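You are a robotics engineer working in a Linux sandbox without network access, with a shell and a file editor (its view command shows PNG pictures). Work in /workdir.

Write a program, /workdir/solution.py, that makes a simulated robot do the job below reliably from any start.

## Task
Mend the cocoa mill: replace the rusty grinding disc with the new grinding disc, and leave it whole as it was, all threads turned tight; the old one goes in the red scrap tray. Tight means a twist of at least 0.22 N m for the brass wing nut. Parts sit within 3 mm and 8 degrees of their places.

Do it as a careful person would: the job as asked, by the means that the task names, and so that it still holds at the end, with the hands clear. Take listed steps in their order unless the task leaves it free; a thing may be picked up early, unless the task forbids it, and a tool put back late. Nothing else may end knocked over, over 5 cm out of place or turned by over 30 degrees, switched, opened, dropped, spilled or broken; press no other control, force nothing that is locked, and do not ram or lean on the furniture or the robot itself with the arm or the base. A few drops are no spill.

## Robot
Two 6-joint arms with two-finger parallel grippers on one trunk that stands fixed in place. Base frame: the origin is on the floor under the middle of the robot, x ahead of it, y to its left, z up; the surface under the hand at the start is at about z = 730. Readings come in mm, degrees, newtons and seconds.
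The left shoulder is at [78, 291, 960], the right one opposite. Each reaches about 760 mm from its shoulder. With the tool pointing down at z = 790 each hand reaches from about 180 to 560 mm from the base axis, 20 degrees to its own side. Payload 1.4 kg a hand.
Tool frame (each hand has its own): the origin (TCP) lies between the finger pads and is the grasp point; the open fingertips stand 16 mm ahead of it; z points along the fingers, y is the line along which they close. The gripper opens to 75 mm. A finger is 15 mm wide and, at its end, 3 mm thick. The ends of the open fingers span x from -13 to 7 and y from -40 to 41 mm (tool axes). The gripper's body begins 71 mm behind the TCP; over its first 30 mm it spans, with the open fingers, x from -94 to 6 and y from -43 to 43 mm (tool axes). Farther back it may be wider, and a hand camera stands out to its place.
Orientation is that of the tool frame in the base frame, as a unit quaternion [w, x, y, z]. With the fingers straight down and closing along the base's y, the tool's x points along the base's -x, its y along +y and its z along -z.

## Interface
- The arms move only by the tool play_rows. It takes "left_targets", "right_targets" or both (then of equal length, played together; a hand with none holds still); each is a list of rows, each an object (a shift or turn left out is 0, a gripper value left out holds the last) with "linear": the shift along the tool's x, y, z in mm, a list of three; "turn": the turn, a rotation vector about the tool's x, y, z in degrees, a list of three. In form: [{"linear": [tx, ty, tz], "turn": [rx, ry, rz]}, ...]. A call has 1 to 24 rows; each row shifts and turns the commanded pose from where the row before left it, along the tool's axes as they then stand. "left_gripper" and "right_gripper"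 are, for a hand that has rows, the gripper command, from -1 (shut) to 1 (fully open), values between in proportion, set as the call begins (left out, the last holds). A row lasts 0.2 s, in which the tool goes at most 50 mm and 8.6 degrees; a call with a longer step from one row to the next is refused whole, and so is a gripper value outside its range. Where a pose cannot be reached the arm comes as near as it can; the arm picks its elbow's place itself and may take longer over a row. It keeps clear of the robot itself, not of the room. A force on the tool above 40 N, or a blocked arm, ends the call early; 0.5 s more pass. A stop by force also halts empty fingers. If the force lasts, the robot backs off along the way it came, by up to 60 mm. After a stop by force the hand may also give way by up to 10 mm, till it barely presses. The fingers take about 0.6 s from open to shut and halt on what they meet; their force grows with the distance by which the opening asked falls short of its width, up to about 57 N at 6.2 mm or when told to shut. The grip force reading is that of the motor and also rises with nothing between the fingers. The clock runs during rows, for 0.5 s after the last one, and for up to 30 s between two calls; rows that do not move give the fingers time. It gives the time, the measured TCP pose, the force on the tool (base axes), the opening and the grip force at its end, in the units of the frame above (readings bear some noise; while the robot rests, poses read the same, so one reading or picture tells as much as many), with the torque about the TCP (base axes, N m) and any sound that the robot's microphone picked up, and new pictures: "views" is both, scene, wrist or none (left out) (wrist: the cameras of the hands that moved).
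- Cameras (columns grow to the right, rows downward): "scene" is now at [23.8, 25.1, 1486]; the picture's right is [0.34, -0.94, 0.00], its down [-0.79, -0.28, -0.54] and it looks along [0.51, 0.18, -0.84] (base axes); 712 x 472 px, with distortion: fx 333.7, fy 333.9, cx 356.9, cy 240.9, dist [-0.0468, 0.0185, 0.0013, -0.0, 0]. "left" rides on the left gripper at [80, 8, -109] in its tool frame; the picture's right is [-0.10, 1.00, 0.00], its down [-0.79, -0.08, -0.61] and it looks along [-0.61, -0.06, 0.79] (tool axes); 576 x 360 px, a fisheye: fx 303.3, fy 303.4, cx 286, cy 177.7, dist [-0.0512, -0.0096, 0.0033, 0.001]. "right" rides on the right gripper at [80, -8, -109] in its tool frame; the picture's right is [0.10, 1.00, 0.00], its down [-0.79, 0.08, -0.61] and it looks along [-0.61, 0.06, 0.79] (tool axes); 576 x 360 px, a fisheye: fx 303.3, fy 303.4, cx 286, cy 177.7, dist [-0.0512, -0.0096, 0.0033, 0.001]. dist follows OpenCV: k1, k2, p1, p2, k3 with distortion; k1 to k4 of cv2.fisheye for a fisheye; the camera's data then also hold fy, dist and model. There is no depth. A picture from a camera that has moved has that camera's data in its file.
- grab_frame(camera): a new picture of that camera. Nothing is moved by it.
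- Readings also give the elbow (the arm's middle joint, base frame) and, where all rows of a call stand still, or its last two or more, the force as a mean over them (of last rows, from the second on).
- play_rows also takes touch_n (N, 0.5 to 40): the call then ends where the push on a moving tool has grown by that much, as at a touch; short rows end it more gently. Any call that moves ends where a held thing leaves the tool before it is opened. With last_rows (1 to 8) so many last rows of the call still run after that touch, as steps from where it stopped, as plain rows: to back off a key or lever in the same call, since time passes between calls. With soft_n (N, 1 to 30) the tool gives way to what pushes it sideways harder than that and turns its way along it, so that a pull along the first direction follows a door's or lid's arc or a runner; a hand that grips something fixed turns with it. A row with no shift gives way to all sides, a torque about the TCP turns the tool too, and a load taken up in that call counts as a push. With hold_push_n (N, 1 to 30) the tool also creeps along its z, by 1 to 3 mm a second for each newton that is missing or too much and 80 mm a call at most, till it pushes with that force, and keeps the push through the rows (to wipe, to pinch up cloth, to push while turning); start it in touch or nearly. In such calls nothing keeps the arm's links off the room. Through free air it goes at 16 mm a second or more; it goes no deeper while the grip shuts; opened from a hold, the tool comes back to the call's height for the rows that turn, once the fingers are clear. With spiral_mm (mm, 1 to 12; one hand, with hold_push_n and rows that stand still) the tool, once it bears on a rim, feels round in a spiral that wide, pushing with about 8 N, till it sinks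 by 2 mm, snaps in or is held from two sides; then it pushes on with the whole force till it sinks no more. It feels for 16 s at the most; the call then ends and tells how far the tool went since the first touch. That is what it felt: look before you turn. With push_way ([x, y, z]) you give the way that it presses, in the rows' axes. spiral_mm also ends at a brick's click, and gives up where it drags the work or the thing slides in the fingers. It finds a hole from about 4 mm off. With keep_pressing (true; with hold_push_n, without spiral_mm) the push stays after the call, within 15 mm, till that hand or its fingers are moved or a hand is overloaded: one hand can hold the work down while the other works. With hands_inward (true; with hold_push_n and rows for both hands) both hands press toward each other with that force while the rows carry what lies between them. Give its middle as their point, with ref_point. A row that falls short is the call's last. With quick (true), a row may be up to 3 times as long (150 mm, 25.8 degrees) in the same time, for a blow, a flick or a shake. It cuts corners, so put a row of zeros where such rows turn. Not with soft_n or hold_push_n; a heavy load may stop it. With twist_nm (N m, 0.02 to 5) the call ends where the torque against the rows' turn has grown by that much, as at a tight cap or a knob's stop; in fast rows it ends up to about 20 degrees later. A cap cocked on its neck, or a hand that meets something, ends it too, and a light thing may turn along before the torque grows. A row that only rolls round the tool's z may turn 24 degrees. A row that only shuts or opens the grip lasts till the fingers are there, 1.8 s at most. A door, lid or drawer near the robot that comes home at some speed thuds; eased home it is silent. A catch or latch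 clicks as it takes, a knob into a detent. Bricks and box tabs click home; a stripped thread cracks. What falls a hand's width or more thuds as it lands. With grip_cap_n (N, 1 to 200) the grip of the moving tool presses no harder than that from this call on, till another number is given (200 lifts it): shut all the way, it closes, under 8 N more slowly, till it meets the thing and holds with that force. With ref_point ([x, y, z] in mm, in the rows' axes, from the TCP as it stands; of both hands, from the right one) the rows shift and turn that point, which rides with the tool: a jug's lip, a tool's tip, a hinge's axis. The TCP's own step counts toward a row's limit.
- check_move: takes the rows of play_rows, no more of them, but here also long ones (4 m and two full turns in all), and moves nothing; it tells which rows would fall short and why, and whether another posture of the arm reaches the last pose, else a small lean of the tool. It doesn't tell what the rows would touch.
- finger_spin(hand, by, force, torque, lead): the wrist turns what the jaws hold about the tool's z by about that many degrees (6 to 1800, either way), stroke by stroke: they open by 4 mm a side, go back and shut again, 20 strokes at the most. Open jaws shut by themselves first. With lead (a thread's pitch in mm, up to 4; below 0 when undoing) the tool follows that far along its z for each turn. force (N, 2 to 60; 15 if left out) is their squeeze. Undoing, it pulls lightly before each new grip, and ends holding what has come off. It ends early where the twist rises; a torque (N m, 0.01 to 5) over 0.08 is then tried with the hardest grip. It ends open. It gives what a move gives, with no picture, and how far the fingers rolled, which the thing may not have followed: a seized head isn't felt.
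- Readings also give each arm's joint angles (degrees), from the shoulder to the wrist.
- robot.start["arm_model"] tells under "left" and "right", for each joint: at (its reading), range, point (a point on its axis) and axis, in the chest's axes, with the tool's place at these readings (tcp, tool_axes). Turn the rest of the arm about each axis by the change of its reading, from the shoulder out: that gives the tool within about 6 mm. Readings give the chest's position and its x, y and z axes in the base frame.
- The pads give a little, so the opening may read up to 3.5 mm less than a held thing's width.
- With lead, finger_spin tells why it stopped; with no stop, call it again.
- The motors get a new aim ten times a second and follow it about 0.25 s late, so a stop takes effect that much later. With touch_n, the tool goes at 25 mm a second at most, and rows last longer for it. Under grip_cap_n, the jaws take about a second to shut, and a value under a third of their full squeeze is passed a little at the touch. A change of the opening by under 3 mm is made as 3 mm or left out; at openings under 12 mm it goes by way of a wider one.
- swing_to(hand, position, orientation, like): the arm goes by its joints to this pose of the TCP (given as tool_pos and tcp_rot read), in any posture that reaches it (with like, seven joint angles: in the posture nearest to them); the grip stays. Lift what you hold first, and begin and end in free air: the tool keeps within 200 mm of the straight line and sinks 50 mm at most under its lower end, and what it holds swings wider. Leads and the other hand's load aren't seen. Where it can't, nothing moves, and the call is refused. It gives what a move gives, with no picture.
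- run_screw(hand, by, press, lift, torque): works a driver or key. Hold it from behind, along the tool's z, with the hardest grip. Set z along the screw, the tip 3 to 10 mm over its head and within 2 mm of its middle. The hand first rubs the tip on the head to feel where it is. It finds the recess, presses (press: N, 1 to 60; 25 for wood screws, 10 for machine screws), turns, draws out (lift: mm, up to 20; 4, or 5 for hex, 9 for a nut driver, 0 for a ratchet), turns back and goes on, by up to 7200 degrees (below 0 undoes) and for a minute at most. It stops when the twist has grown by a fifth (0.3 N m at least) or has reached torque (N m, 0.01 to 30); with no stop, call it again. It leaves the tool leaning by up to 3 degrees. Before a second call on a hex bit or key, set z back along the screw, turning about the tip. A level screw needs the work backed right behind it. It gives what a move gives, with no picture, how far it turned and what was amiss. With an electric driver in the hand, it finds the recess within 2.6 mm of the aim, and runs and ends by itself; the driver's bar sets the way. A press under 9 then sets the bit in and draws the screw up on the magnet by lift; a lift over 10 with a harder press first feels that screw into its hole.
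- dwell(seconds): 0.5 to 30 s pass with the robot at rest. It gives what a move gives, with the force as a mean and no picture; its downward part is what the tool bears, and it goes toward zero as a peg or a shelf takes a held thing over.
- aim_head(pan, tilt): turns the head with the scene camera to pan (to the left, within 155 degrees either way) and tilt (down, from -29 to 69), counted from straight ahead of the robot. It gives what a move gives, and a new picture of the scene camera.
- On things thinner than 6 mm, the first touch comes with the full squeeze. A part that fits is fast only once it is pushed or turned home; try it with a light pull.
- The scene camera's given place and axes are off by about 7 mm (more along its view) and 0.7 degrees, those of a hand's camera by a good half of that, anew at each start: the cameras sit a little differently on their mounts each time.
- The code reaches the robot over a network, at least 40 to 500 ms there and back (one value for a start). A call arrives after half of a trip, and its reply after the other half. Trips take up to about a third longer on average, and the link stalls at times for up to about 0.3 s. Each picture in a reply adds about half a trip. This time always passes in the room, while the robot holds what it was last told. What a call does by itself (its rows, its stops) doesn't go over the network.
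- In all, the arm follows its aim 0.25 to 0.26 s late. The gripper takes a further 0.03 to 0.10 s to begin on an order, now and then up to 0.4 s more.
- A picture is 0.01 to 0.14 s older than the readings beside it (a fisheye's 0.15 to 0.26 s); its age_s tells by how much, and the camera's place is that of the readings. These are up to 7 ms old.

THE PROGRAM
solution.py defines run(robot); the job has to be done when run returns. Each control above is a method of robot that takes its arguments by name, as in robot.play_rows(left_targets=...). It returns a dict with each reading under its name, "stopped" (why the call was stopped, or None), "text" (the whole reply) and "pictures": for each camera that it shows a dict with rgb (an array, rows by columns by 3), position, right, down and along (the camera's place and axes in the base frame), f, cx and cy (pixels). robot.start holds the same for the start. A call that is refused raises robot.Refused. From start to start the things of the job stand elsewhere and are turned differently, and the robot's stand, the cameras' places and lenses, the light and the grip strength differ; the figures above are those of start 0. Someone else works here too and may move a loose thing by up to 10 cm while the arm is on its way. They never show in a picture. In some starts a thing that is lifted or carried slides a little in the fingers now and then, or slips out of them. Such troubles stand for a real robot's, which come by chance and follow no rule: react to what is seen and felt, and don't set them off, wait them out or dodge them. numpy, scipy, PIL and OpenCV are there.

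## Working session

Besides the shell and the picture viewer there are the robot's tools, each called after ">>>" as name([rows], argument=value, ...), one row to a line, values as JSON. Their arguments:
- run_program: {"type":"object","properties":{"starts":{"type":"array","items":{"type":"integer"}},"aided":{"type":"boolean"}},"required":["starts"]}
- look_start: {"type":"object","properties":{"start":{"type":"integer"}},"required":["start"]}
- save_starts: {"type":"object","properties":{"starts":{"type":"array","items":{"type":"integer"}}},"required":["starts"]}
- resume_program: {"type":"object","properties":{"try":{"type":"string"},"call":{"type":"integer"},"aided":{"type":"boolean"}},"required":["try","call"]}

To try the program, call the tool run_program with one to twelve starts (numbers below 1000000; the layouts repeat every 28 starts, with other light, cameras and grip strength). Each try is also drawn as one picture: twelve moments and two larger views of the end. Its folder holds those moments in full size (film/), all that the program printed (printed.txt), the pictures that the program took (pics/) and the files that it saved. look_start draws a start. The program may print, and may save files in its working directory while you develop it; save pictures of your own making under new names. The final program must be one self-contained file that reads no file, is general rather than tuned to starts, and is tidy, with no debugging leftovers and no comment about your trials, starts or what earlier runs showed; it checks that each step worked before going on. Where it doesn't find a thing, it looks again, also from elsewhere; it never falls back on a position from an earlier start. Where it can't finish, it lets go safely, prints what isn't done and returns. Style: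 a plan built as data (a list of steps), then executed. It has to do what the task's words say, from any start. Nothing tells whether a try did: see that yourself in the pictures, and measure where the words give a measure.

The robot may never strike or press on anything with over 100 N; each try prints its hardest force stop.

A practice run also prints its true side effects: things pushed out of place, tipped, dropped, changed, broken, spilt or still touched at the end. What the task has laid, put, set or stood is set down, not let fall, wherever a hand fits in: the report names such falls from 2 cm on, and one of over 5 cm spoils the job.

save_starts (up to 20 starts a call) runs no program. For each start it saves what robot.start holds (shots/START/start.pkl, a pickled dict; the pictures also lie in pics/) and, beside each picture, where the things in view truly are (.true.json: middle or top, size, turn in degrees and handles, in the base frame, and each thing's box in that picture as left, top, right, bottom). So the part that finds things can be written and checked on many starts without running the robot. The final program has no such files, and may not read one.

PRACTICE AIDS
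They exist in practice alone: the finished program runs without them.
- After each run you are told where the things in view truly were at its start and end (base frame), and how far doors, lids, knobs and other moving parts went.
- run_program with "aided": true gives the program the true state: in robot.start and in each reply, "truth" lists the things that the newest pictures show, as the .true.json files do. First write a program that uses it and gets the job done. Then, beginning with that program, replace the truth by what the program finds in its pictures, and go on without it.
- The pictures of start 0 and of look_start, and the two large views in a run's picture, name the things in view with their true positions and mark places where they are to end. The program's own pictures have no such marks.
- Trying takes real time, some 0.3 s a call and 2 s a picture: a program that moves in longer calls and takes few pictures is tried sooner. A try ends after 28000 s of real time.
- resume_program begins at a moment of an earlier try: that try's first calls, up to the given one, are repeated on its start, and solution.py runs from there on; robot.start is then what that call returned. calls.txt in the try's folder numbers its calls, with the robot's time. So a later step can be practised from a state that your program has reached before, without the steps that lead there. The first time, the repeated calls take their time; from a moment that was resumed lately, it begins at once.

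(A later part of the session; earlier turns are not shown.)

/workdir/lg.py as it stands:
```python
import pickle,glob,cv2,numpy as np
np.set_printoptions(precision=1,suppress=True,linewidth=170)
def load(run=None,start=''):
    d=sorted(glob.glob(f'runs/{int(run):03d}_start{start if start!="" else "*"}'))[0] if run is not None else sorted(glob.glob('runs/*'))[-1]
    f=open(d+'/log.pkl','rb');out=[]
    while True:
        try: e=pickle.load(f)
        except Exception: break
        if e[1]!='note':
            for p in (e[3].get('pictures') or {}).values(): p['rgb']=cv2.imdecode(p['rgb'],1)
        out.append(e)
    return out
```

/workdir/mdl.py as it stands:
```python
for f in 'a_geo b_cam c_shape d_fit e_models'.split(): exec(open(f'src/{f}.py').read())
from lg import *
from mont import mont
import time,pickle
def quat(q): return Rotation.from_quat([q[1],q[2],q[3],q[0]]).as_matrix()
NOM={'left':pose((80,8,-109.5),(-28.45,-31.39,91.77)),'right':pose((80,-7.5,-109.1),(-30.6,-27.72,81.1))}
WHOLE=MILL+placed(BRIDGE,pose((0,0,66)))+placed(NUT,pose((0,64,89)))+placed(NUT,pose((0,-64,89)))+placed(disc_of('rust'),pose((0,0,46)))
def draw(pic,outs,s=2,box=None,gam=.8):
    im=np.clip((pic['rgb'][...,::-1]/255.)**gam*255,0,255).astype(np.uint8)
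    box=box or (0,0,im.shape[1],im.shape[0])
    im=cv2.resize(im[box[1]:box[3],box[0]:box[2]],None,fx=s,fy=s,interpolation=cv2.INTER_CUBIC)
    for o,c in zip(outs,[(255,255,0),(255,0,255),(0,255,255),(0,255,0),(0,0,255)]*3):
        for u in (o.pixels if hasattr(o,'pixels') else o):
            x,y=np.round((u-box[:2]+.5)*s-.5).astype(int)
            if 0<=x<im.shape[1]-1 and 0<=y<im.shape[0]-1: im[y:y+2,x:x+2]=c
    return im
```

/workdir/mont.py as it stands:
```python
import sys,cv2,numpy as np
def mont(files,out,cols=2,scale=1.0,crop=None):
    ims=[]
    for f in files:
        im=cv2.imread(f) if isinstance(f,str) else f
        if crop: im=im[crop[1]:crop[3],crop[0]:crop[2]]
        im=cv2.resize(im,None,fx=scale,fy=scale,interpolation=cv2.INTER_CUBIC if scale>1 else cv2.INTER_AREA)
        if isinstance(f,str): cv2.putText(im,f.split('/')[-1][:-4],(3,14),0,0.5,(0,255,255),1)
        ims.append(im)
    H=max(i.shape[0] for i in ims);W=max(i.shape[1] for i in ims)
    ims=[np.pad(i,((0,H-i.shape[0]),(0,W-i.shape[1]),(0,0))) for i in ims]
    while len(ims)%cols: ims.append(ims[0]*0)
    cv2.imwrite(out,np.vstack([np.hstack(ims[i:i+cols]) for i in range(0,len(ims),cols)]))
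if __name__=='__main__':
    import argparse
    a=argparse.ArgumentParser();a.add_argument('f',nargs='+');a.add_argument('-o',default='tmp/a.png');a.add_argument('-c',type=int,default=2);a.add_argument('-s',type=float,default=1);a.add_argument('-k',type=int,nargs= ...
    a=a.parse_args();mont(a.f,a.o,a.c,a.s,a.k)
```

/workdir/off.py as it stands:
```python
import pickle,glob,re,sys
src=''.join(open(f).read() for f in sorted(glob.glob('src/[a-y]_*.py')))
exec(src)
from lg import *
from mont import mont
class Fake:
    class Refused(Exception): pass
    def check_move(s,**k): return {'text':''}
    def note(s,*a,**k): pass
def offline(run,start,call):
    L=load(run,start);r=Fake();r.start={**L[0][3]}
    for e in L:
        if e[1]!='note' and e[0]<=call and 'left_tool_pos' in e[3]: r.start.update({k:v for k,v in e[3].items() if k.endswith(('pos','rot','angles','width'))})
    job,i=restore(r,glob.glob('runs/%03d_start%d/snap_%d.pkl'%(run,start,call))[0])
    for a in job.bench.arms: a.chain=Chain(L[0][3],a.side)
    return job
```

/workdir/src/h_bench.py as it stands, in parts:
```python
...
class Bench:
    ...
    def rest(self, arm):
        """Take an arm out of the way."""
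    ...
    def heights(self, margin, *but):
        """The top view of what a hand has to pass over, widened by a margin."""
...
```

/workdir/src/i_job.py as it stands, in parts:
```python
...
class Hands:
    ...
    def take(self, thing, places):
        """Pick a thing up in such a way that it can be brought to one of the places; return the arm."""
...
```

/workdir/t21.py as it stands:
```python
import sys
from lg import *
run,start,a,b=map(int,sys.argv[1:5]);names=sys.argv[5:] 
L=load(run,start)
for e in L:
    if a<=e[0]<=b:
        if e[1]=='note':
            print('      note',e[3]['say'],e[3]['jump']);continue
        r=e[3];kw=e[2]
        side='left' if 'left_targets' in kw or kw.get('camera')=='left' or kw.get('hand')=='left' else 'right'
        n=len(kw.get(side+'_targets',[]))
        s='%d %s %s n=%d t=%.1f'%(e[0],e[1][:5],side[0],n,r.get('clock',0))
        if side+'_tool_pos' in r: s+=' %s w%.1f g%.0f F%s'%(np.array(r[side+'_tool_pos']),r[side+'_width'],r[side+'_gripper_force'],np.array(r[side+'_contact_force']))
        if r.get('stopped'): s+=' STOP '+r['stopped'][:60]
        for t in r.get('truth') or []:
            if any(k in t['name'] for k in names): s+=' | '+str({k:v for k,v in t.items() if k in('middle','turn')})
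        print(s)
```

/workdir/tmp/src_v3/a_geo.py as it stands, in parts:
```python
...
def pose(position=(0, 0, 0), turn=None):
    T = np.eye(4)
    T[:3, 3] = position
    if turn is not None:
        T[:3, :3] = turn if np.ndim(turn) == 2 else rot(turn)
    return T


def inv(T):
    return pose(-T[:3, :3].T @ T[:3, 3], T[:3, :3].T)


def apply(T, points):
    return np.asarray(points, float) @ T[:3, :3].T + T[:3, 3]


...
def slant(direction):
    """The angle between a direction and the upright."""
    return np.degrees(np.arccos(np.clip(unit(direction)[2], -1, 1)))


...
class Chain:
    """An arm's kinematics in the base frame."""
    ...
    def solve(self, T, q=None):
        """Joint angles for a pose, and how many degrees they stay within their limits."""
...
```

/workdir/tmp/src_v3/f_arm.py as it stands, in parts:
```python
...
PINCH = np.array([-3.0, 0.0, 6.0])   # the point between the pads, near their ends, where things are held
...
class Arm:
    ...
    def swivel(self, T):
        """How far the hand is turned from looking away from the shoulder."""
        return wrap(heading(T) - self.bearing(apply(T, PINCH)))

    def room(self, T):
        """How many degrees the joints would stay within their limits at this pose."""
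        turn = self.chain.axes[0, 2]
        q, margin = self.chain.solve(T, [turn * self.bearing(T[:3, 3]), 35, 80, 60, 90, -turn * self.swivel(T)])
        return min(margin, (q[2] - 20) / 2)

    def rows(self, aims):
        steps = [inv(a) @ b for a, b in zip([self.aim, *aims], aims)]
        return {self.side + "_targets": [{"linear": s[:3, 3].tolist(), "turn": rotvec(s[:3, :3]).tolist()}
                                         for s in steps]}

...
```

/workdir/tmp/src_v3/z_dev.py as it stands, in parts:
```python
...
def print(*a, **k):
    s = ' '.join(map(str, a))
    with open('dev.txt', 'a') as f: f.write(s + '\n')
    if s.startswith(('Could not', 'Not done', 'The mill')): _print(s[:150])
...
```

```bash
cd /workdir && python3 t21.py 24 15 158 170 | cut -c1-150; cat > t27.py <<'EOF'
from off import *
np.set_printoptions(precision=1,suppress=True,linewidth=170)
run,start,snap,call,side=map(int,sys.argv[1:6])
job=offline(run,start,snap);b=job.bench;L=load(run,start)
e=[e for e in L if e[0]<=call and e[1]!='note' and 'left_tool_pos' in e[3]][-1]
for arm in b.arms: arm.take(e[3]);arm.goal=arm.pose;arm.aim=arm.read
arm=b.arms[side]
print(arm.pinch,arm.swivel(arm.goal),slant(-arm.goal[:3,2]),arm.motors,arm.room(arm.goal),arm.offsets)
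def mv(*poses,**k):
    q=arm.motors
    for T in poses[::3]:
        q,m=arm.chain.solve(T,q);print(apply(T,PINCH),'sw %.0f lean %.0f m %.0f'%(arm.swivel(T),slant(-T[:3,2]),m),q)
arm.move=mv;arm.swing=lambda T:0
top=b.heights(18);im=cv2.applyColorMap(np.clip((top-730)*1.5,0,255).astype(np.uint8),2)[::-1,::-1];cv2.imwrite('tmp/a.png',cv2.resize(im,None,fx=2,fy=2))
b.rest(arm)
EOF
python3 t27.py 24 15 160 169 0;python3 t27.py 24 15 160 169 1
```

```text
158 play_ l n=4 t=317.6 [307.9  21.3 756.3] w64.0 g0 F[-1.1  2.5 -0.2]
159 play_ l n=6 t=319.4 [309.3  19.7 796.2] w64.0 g0 F[ 0.3  0.2 -3.3]
160 grab_ l n=0 t=0.0
      note 0.62/378 first wing nut 0.80 [-1.  -2.4 -1.2]
161 play_ l n=24 t=325.6 [268.1 264.3 891.9] w64.0 g0 F[ 2.5 -1.4  0.4]
162 play_ l n=14 t=328.9 [256.1 375.5 940.5] w64.0 g0 F[-3.  -2.2 -1.8]
163 swing l n=0 t=329.8 [259.8 396.5 953.8] w64.0 g0 F[-2.2 -2.6 -1.3]
164 aim_h r n=0 t=330.8 [ 256.2 -399.   955.6] w75.1 g0 F[-0.4  0.2  0. ]
165 grab_ r n=0 t=0.0
166 play_ r n=2 t=332.8 [ 256.2 -399.1  955.6] w64.0 g0 F[-0.8 -0.3 -0.5]
167 play_ r n=24 t=338.2 [ 391.2 -167.5  907.5] w64.0 g0 F[-5.9 -2.7 -1.9]
168 play_ r n=15 t=341.7 [462.2 -46.1 889. ] w64.0 g0 F[-8.5 -6.3 -1.7]
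169 grab_ r n=0 t=0.0
      note 0.64/508 second wing nut 0.76 [ 19.5  -6.1 -12.9]
[255.  421.7 962.4] -13.232534420391517 6.931602845479297 [-26.1 -11.6 119.8  61.5  88.5  -5.3] 20.93851334949443 [-4.5  4.6 -6.8  5.6  0.6 -6.5]
[466.2 -46.1 883.6] -32.460494888318465 10.212609437533573 [31.4 50.5 51.9 68.8 95.3 31.4] 15.975003566393461 [0. 0. 0. 0. 0. 0.]
[466.2 -46.1 883.6] sw -32 lean 10 m 19 [31.4 50.5 51.9 68.8 95.3 31.4]
[448.5 -76.5 889.3] sw -29 lean 10 m 25 [29.5 41.5 66.5 63.4 95.3 28.3]
[ 430.9 -106.8  895. ] sw -26 lean 10 m 28 [27.3 33.9 77.6 59.8 95.1 25.2]
[ 413.2 -137.1  900.7] sw -23 lean 10 m 31 [24.7 27.2 86.7 57.4 95.  22.1]
[ 395.5 -167.5  906.4] sw -19 lean 10 m 32 [21.7 20.8 94.4 55.9 94.8 19. ]
[ 377.8 -197.8  912.1] sw -16 lean 10 m 33 [ 18.2  14.9 101.1  55.1  94.5  15.9]
[ 360.2 -228.1  917.8] sw -13 lean 10 m 33 [ 14.1   9.2 106.7  55.   94.1  12.8]
[ 342.5 -258.5  923.5] sw -9 lean 10 m 33 [  9.1   4.  111.3  55.5  93.6   9.7]
[ 324.8 -288.8  929.1] sw -6 lean 10 m 32 [  3.3  -0.8 114.9  56.4  92.9   6.5]
[ 307.1 -319.1  934.8] sw -3 lean 10 m 30 [ -3.5  -5.  117.5  57.7  92.    3.2]
[ 289.5 -349.4  940.5] sw 1 lean 10 m 29 [-11.4  -8.2 119.1  59.3  91.   -0.2]
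[ 271.8 -379.8  946.2] sw 4 lean 10 m 27 [-20.1 -10.3 119.5  60.8  89.8  -3.8]
[ 260. -400.  950.] sw 7 lean 10 m 26 [-26.3 -11.  119.2  61.9  88.9  -6.2]
```

```bash
cd /workdir && cat > t28.py <<'EOF'
from off import *
np.set_printoptions(precision=1,suppress=True,linewidth=170)
import glob
for d in sorted(glob.glob('runs/024_*')+glob.glob('runs/018_*')):
    run,start=int(d[5:8]),int(d.split('start')[1]);L=load(run,start)
    ch={s:Chain(L[0][3],s) for s in('left','right')};last=None;rows={'left':[],'right':[]}
    tm=[t for t in L[0][3]['truth'] if 'bridge' in t['name']][0]['centre']
    for e in L:
        if e[1]!='note' and 'left_tool_pos' in e[3]: last=e[3]
        if e[1]=='note' and e[2]=='look':
            k=e[3];s=k['side'];T=inv(k['world'])@k['X'];w,x,y,z=last[s+'_tcp_rot']
            R=pose(last[s+'_tool_pos'],Rotation.from_quat([x,y,z,w]).as_matrix())
            m=ch[s].solve(R,np.array(last[s+'_joint angles'])[Chain.USED])[0]
            off=k['poses']['mill'][:3,3]*(1,1,0)-np.array(tm)*(1,1,0)
            q,mg=ch[s].solve(T,m);q2,_=ch[s].solve(pose(-off)@T,m)
            rows[s].append(np.r_[q-m,q2-m,T[:3,3]-off-R[:3,3]])
    for s,r in rows.items():
        if r: r=np.array(r);print(d[5:],s[0],len(r),'frame',off[:2],'off',np.median(r[:,:6],0),'max %.0f'%np.abs(r[:,:6]).max(),'| true',np.median(r[:,6:12],0),np.median(r[:,12:],0))
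EOF
python3 t28.py
```

```text
018_start10 l 19 frame [-4.1 -1.3] off [ 1.7  0.8 -1.1  1.3  4.4 -1.7] max 6 | true [ 1.2  1.3 -1.8  1.5  4.4 -2.2] [ 4.3  2.8 -2.6]
018_start10 r 181 frame [-4.1 -1.3] off [-1.3 -0.2  0.6  1.  -2.5 -0.6] max 4 | true [-1.5  0.7 -0.8  1.5 -2.5 -0.8] [-1.2 -5.5 -1.7]
018_start11 l 125 frame [-9.4 -4.6] off [ 1.5 -2.5  4.  -2.6  0.1  0.4] max 5 | true [ 0.3 -1.1  1.7 -1.6 -0.1 -0.8] [-0.9 -1.2  0.4]
018_start11 r 115 frame [-9.4 -4.6] off [ 0.4 -1.   2.3  0.5  1.7 -0.6] max 4 | true [ 0.1  1.6 -2.4  2.7  1.6 -0.9] [ 1.5 -4.2 -2.4]
018_start14 r 240 frame [8.4 2. ] off [ 0.2  0.6 -1.3 -0.6  0.9  3.8] max 5 | true [ 0.3 -1.7  2.8 -2.5  1.   4. ] [-1.3  1.3  0.7]
018_start4 l 58 frame [ 2.8 -5.6] off [ 1.  -2.5  4.1 -6.  -0.9 -0.7] max 7 | true [ 0.7 -3.8  6.6 -7.  -0.9 -1.1] [ 0.2 -8.3  0. ]
018_start4 r 38 frame [ 2.8 -5.6] off [-0.1  2.  -3.   2.8  1.3 -7.5] max 8 | true [ 0.7  2.2 -3.3  3.1  1.3 -6.7] [-5.7 -0.9 -2.6]
018_start5 r 95 frame [ 4.8 -0.9] off [ 0.2  0.9 -1.4  0.1  0.5 -2.4] max 4 | true [ 0.5 -0.  -0.  -0.4  0.5 -2. ] [0.3 1.6 0.3]
018_start6 l 57 frame [19.   8.5] off [-1.7  0.7 -1.5 -0.9  0.8 -1.9] max 2 | true [ 0.8 -1.5  2.3 -2.6  0.8  0.5] [-0.3 -3.2  1. ]
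018_start6 r 47 frame [19.   8.5] off [-2.2  5.4 -8.4  4.9 -2.4  0.7] max 11 | true [-1.9  1.1 -1.6  2.5 -2.4  0.9] [ 1.1 -5.9 -0.3]
018_start7 r 209 frame [-9.5  9.2] off [-0.   3.  -3.8  6.3 -0.5  0.8] max 10 | true [-1.7  4.1 -5.5  6.8 -0.7 -0.9] [  0.3 -11.5  -5. ]
018_start8 r 109 frame [0.9 6.9] off [ 0.4  1.8 -2.6  2.1 -0.2 -0.4] max 4 | true [-0.3  0.8 -1.   1.4 -0.3 -1.1] [-0.4 -2.7 -0.9]
024_start12 l 209 frame [11.2  6.6] off [-0.3 -1.3  1.7 -3.4  1.1  1.3] max 6 | true [ 1.3 -2.5  3.5 -4.   1.4  3. ] [-1.7 -6.   1. ]
024_start12 r 17 frame [11.2  6.6] off [-1.3  0.1  1.3 -3.1 -3.7  0.5] max 5 | true [-0.8 -4.   9.2 -6.9 -3.6  0.9] [-7.2 -2.  -8.3]
024_start13 l 77 frame [-8.4  8.7] off [-0.  -2.1  3.9 -1.2  2.  -1.3] max 6 | true [ 0.3  0.7 -1.2  1.9  2.  -0.9] [ 1.3  3.1 -0.7]
024_start13 r 47 frame [-8.4  8.7] off [ 0.9 -0.9  1.8 -0.8 -1.7  1. ] max 2 | true [-0.7 -0.2  0.6 -0.5 -1.7 -0.6] [-1.1 -0.3 -1. ]
024_start15 l 41 frame [26.6  5.5] off [ -2.6   7.8 -12.9   8.6   2.2  -4.3] max 21 | true [-0.3  2.7 -3.9  4.4  2.2 -2.1] [ 3.7  9.  -2.6]
024_start15 r 1 frame [26.6  5.5] off [ -2.   20.8 -36.9  21.   -0.6   0.3] max 37 | true [-1.1  2.7 -4.   4.2 -0.5  1.3] [-0.2 -7.7 -3.5]
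024_start16 l 57 frame [-3.1 -2.9] off [ 1.2  1.1 -1.9  1.1  3.  -4.3] max 6 | true [ 0.7  1.3 -2.3  1.3  3.  -4.9] [ 7.8 -0.8 -0.1]
024_start16 r 41 frame [-3.1 -2.9] off [ 0.1 -0.2  0.4  0.9  0.6  0.8] max 2 | true [ 0.3  0.7 -1.1  1.5  0.6  0.9] [-1.5 -0.1 -0.8]
024_start4 l 132 frame [ 2.5 -5.9] off [ 1.3 -2.3  3.7 -5.2 -1.  -0.5] max 7 | true [ 0.8 -3.6  6.1 -6.3 -1.  -1. ] [-2.6 -8.6  0.7]
024_start4 r 100 frame [ 2.5 -5.9] off [-0.4  1.3 -2.   2.   1.3 -7.6] max 9 | true [ 0.3  1.6 -2.2  2.   1.3 -6.9] [ 3.3 -0.8 -2.6]
024_start6 l 106 frame [18.3  8.7] off [-1.6  0.1 -0.5 -1.6  0.3 -1.6] max 3 | true [ 0.8 -1.8  2.8 -3.   0.4  0.8] [-2.2 -3.5  1.3]
024_start6 r 134 frame [18.3  8.7] off [-2.5  5.4 -8.7  6.1 -2.4  0.3] max 13 | true [-2.2  1.3 -2.1  3.3 -2.4  0.6] [ 0.6 -8.2 -0.5]
```

```bash
cd /workdir && python3 t21.py 24 16 363 380 | cut -c1-130; cat t16.py | head -30; python3 t21.py 24 6 0 2000 2>/dev/null | grep -n STOP | grep force
```

```text
363 play_ l n=6 t=796.4 [433.  -38.4 804.4] w51.8 g0 F[ 1.2 -0.6  1.8]
364 grab_ l n=0 t=0.0
      note 0.68/289 rusty disc 0.62 [ 0.1 -0.2  0.5]
365 play_ l n=11 t=800.0 [439.4 -37.2 816.5] w51.8 g0 F[ 4.2 -0.8  9.4]
366 grab_ l n=0 t=0.0
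      note 0.69/263 rusty disc 0.64 [0.2 0.2 0.8]
367 play_ l n=11 t=803.6 [427.2 -34.7 800.1] w52.0 g0 F[ 3.8 -1.3  7.4]
368 grab_ l n=0 t=0.0
      note 0.67/289 rusty disc 0.66 [-0.   0.8 -0.2]
369 play_ l n=12 t=807.5 [429.9 -38.9 800.3] w51.8 g0 F[ 3.  -2.5  6.4]
370 grab_ l n=0 t=0.0
      note 0.69/306 rusty disc 0.63 [ 0.1 -0.5  0. ]
371 play_ l n=4 t=809.9 [431.2 -38.7 800.6] w29.4 g54 F[ 6.9 -3.9  8.3]
372 play_ l n=12 t=813.0 [431.9 -42.8 845.8] w29.3 g53 F[-7.1  7.1 -8.7]
373 grab_ l n=0 t=0.0
      note 0.56/217 held 0.43 [-0.1 -1.9 -3. ]
374 check l n=2 t=0.0
375 play_ l n=3 t=816.6 [431.8 -43.1 845.8] w29.3 g53 F[-7.   6.9 -7.5]
376 play_ l n=6 t=818.5 [429.6 -45.3 847. ] w29.3 g53 F[-10.    8.7  -6.7]
377 grab_ l n=0 t=0.0
      note 0.57/213 held 0.45 [ 0.9 -0.6  0.4]
378 check l n=2 t=0.0
379 play_ l n=3 t=822.7 [430.4 -46.5 849.4] w29.3 g53 F[-8.8  8.  -7.4]
380 play_ l n=6 t=824.6 [431.5 -51.2 852.1] w29.3 g53 F[ 0.7  0.5 -5.9]
from mdl import *
import sys
L=load(int(sys.argv[1]));calls=[int(a) for a in sys.argv[2:]]
SH={'mill':MILL,'new disc':disc_of('steel'),'rusty disc':disc_of('rust'),'bridge':BRIDGE,'first wing nut':NUT,'second wing nut':NUT,'scrap tray':TRAY}
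pics={e[0]:e[3]['pictures'] for e in L if e[1]=='grab_frame'}
ims=[]
for e in L:
    if e[1]=='note' and e[2]=='look' and e[0] in calls:
        k=e[3];p=pics[e[0]][k['side']];lens=Lens(p)
        sc={n:(SH[n],k['world']@T) for n,T in k['poses'].items() if T is not None}
        F=(fingers(k['width']),k['X'])
        outs=[Outline(lens,*sc[n],[F]+[v for m,v in sc.items() if m!=n]) for n in sc]
        im=draw(p,outs,2,(60,0,500,360));cv2.putText(im,'%d %s'%(e[0],k['say']),(3,16),0,.55,(0,255,255),1);ims.append(im)
        print(e[0],k['say'],k['jump'])
mont(ims,'tmp/a.png',2,1 if len(ims)<=4 else .7)
931:744 play_ r n=4 t=1732.0 [ 402.1 -187.9  758.4] w47.0 g0 F[-1.1 -1.   0.1] STOP stopped in row 1 (right hand): the force on the tool passed 
```

```bash
cd /workdir && python3 t21.py 24 6 732 748 | cut -c1-130; grep -A8 "step 8" runs/024_start6/dev.txt | cut -c1-260; python3 t16.py 24 743 >/dev/null; sed -i 's/^L=load(int(sys.argv\[1\]));calls=.*/L=load(int(sys.argv[1]),int(sys.argv[2]));calls=[int(a) for a in sys.argv[3:]]/' t16.py; python3 t16.py 24 6 741 743
```

```text
732 play_ r n=6 t=1708.4 [ 395.7 -189.1  767.2] w64.1 g0 F[-0.7  0.4  2.2]
733 grab_ r n=0 t=0.0
      note 0.68/112 second wing nut 0.76 [-1.   1.6  2.5]
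734 play_ r n=11 t=1712.8 [ 400.3 -189.   766.6] w64.1 g0 F[-0.2  1.2  3.1]
735 grab_ r n=0 t=0.0
      note 0.69/112 second wing nut 0.76 [0.2 0.6 0.3]
736 play_ r n=6 t=1716.1 [ 400.8 -185.9  761.1] w63.8 g0 F[-2.4 -2.7  8.4]
737 grab_ r n=0 t=0.0
      note 0.70/118 second wing nut 0.76 [-0.3  0.4  1.9]
738 play_ r n=11 t=1720.6 [ 401.2 -187.4  761.5] w63.8 g0 F[-1.7 -4.  13.3]
739 grab_ r n=0 t=0.0
      note 0.71/112 second wing nut 0.76 [ 0.3 -0.4  0.7]
740 play_ r n=11 t=1725.0 [ 400.9 -186.1  759.3] w63.8 g0 F[-2.2 -5.4 18.5]
741 grab_ r n=0 t=0.0
      note 0.68/113 second wing nut 0.76 [ 0.2 -1.3  0.3]
742 play_ r n=11 t=1729.5 [ 400.8 -187.1  761. ] w63.8 g0 F[-4.9 -8.9 22.7]
743 grab_ r n=0 t=0.0
      note 0.72/106 second wing nut 0.76 [ 0.3 -0.3  0.7]
744 play_ r n=4 t=1732.0 [ 402.1 -187.9  758.4] w47.0 g0 F[-1.1 -1.   0.1] STOP stopped in row 1 (right hand): the force on the to
745 play_ r n=24 t=1737.8 [ 281.  -356.3  886.7] w47.0 g0 F[-0.5  1.5 -2.1]
746 play_ r n=9 t=1740.5 [ 251.6 -402.2  926.4] w47.0 g0 F[ 0.7  0.7 -3. ]
747 swing r n=0 t=1741.7 [ 259.8 -402.3  955.1] w47.0 g0 F[-2.3  2.2 -1.2]
748 aim_h r n=0 t=1743.1 [ 256.1 -397.5  954.5] w47.0 g0 F[-2.4  2.5 -1.7]
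== step 8 screw on the second wing nut call 718
 take 727 second wing nut right swivel 41 lean 10 [ 419.5 -183.5  730. ] 
Could not screw on the second wing nut: stopped in row 1 (right hand): the force on the tool passed its limit at 44 N (the readings are from after the stop); the commanded pose is now the measured one
   at call 744
  review scrap tray 0.89
  review rusty disc 0.71
  review second wing nut 0.61
 take 753 second wing nut right swivel 41 lean 10 [ 419.  -183.9  730. ] 
  787 offered [  0.  -63.2  95.1] tilt [0.9 1. ] yaw 119.6 F [1.9 0.6 6.8] Tz 0.05
741 0.68/113 second wing nut 0.76 [ 0.2 -1.3  0.3]
743 0.72/106 second wing nut 0.76 [ 0.3 -0.3  0.7]
```

View /workdir/tmp/a.png

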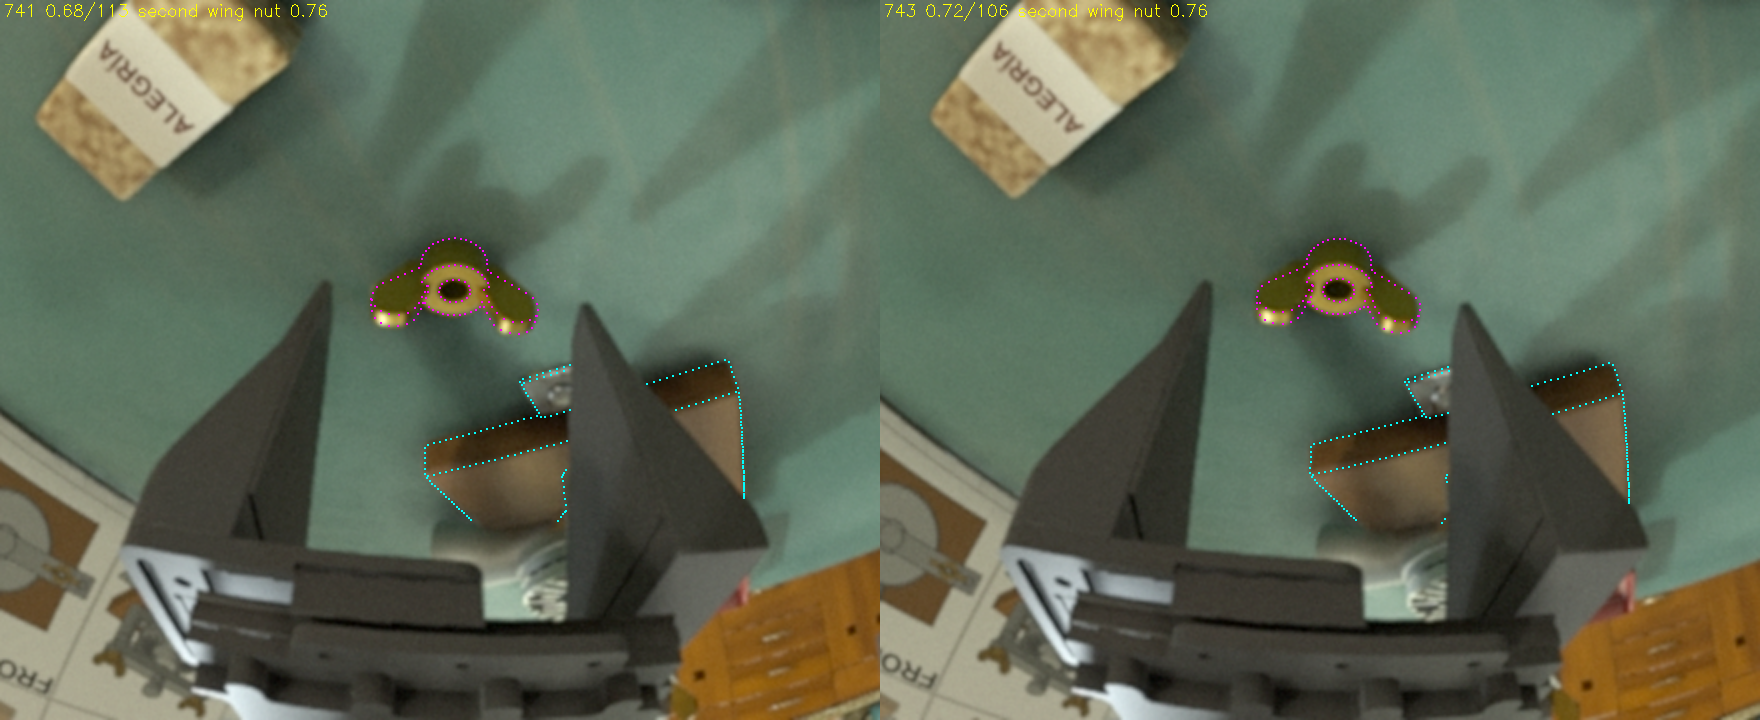

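```bash
cd /workdir && python3 - <<'EOF'
from lg import *
from mont import mont
L=load(24,13)
ims=[]
for e in L:
    if e[1]=='grab_frame' and e[0] in (378,390,411,422):
        p=list(e[3]['pictures'].values())[0];ims.append(np.ascontiguousarray(p['rgb'][...,::-1]))
mont(ims,'tmp/a.png',2,1.1)
EOF
```

```text
(no output)
```

View /workdir/tmp/a.png

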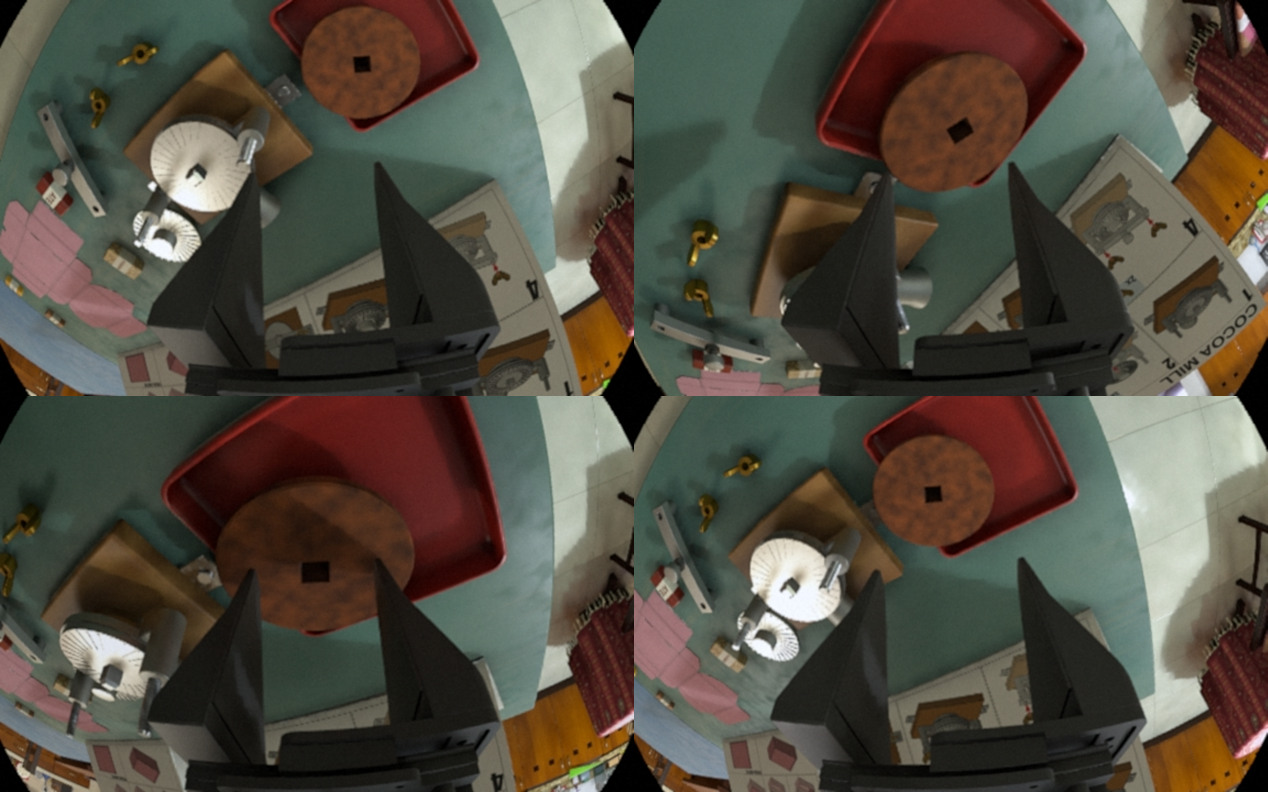

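```bash
cd /workdir && cat > solution.py <<'EOF'
def run(robot):
    robot.dwell(seconds=1)
EOF
```

```text
(no output)
```

>>> resume_program(try="024_start13", call=374, aided=true)

```text
start 13: the program ran to its end; ended at 823 s after 1 calls; force stops 0; side effects: none; picture: runs/025_start13/film.png
truly, at the start (base frame, mm): new grinding disc middle [490.0, -177.0, 742.0], turned -56.0 degrees; mill bridge middle [440.0, -39.0, 819.0], turned -90.0 degrees; brass wing nut middle [440.0, 25.0, 830.0], turned -90.0 degrees; brass wing nut middle [440.0, -103.0, 830.0], turned -90.0 degrees; rusty grinding disc middle [440.0, -39.0, 788.0], turned -90.0 degrees; red scrap tray top [440.0, 136.0, 734.0], turned -90.0 degrees; quince paste middle [340.0, -269.0, 739.0], turned 174.0 degrees; red scrap tray middle [440.0, 136.0, 741.0], turned -90.0 degrees; pink gift box left inner wall middle [370.0, -346.0, 731.0], turned to 0.0 degrees (shut 90.0, open 0.0); amaranth bar middle [480.0, -279.0, 739.0], turned -173.0 degrees; pink gift box left wall top middle [370.0, -374.0, 731.0], turned to 0.0 degrees (shut 90.0, open 0.0); pink gift box left front ear middle [292.0, -407.0, 731.0], turned to -0.0 degrees (shut 90.0, open 0.0); pink gift box left outer wall middle [370.0, -402.0, 731.0], turned to -0.0 degrees (shut 90.0, open 0.0); pink gift box left back ear middle [448.0, -407.0, 731.0], turned to 0.0 degrees (shut 90.0, open 0.0); pink gift box front wall middle [291.0, -514.0, 731.0], turned to 0.0 degrees (shut 90.0, open 0.0); pink gift box left lid wing middle [530.0, -417.0, 731.0], turned to 0.0 degrees (shut 90.0, open 0.0)
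truly, at the end (base frame, mm): new grinding disc middle [490.0, -177.0, 742.0], turned -56.0 degrees; mill bridge middle [341.0, -180.0, 753.0], turned -24.0 degrees; brass wing nut middle [330.0, -23.0, 741.0], turned -118.0 degrees; brass wing nut middle [329.0, -97.0, 741.0], turned -52.0 degrees; rusty grinding disc middle [450.0, 115.0, 746.0], turned 61.0 degrees; red scrap tray top [441.0, 141.0, 734.0], turned -90.0 degrees; pink gift box left front ear middle [292.0, -407.0, 731.0], turned to -0.0 degrees (shut 90.0, open 0.0); pink gift box left outer wall middle [370.0, -402.0, 731.0], turned to -0.0 degrees (shut 90.0, open 0.0); pink gift box left wall top middle [370.0, -374.0, 731.0], turned to 0.0 degrees (shut 90.0, open 0.0); pink gift box front wall middle [291.0, -514.0, 731.0], turned to 0.0 degrees (shut 90.0, open 0.0); pink gift box left inner wall middle [370.0, -346.0, 731.0], turned to 0.0 degrees (shut 90.0, open 0.0); quince paste middle [340.0, -269.0, 739.0], turned 174.0 degrees; pink gift box middle [370.0, -514.0, 731.0], turned -90.0 degrees; pink gift box left back ear middle [448.0, -407.0, 731.0], turned to 0.0 degrees (shut 90.0, open 0.0); pink gift box right front ear middle [292.0, -621.0, 731.0], turned to -0.0 degrees (shut 90.0, open 0.0); pink gift box back wall middle [449.0, -514.0, 731.0], turned to -0.0 degrees (shut 90.0, open 0.0)
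truly, parts that move: pink gift box left inner wall turns from 90 (shut) to 0 (open) degrees: 0 at the start, 0 to 0 on the way, 0 at the end; pink gift box left wall top turns from 90 (shut) to 0 (open) degrees: 0 at the start, 0 to 0 on the way, 0 at the end; pink gift box left front ear turns from 90 (shut) to 0 (open) degrees: -0 at the start, -0 to -0 on the way, -0 at the end; pink gift box left outer wall turns from 90 (shut) to 0 (open) degrees: -0 at the start, -0 to -0 on the way, -0 at the end; pink gift box left back ear turns from 90 (shut) to 0 (open) degrees: 0 at the start, 0 to 0 on the way, 0 at the end; pink gift box front wall turns from 90 (shut) to 0 (open) degrees: 0 at the start, 0 to 0 on the way, 0 at the end; pink gift box left lid wing turns from 90 (shut) to 0 (open) degrees: 0 at the start, 0 to 0 on the way, 0 at the end; pink gift box right front ear turns from 90 (shut) to 0 (open) degrees: -0 at the start, -0 to -0 on the way, -0 at the end
```

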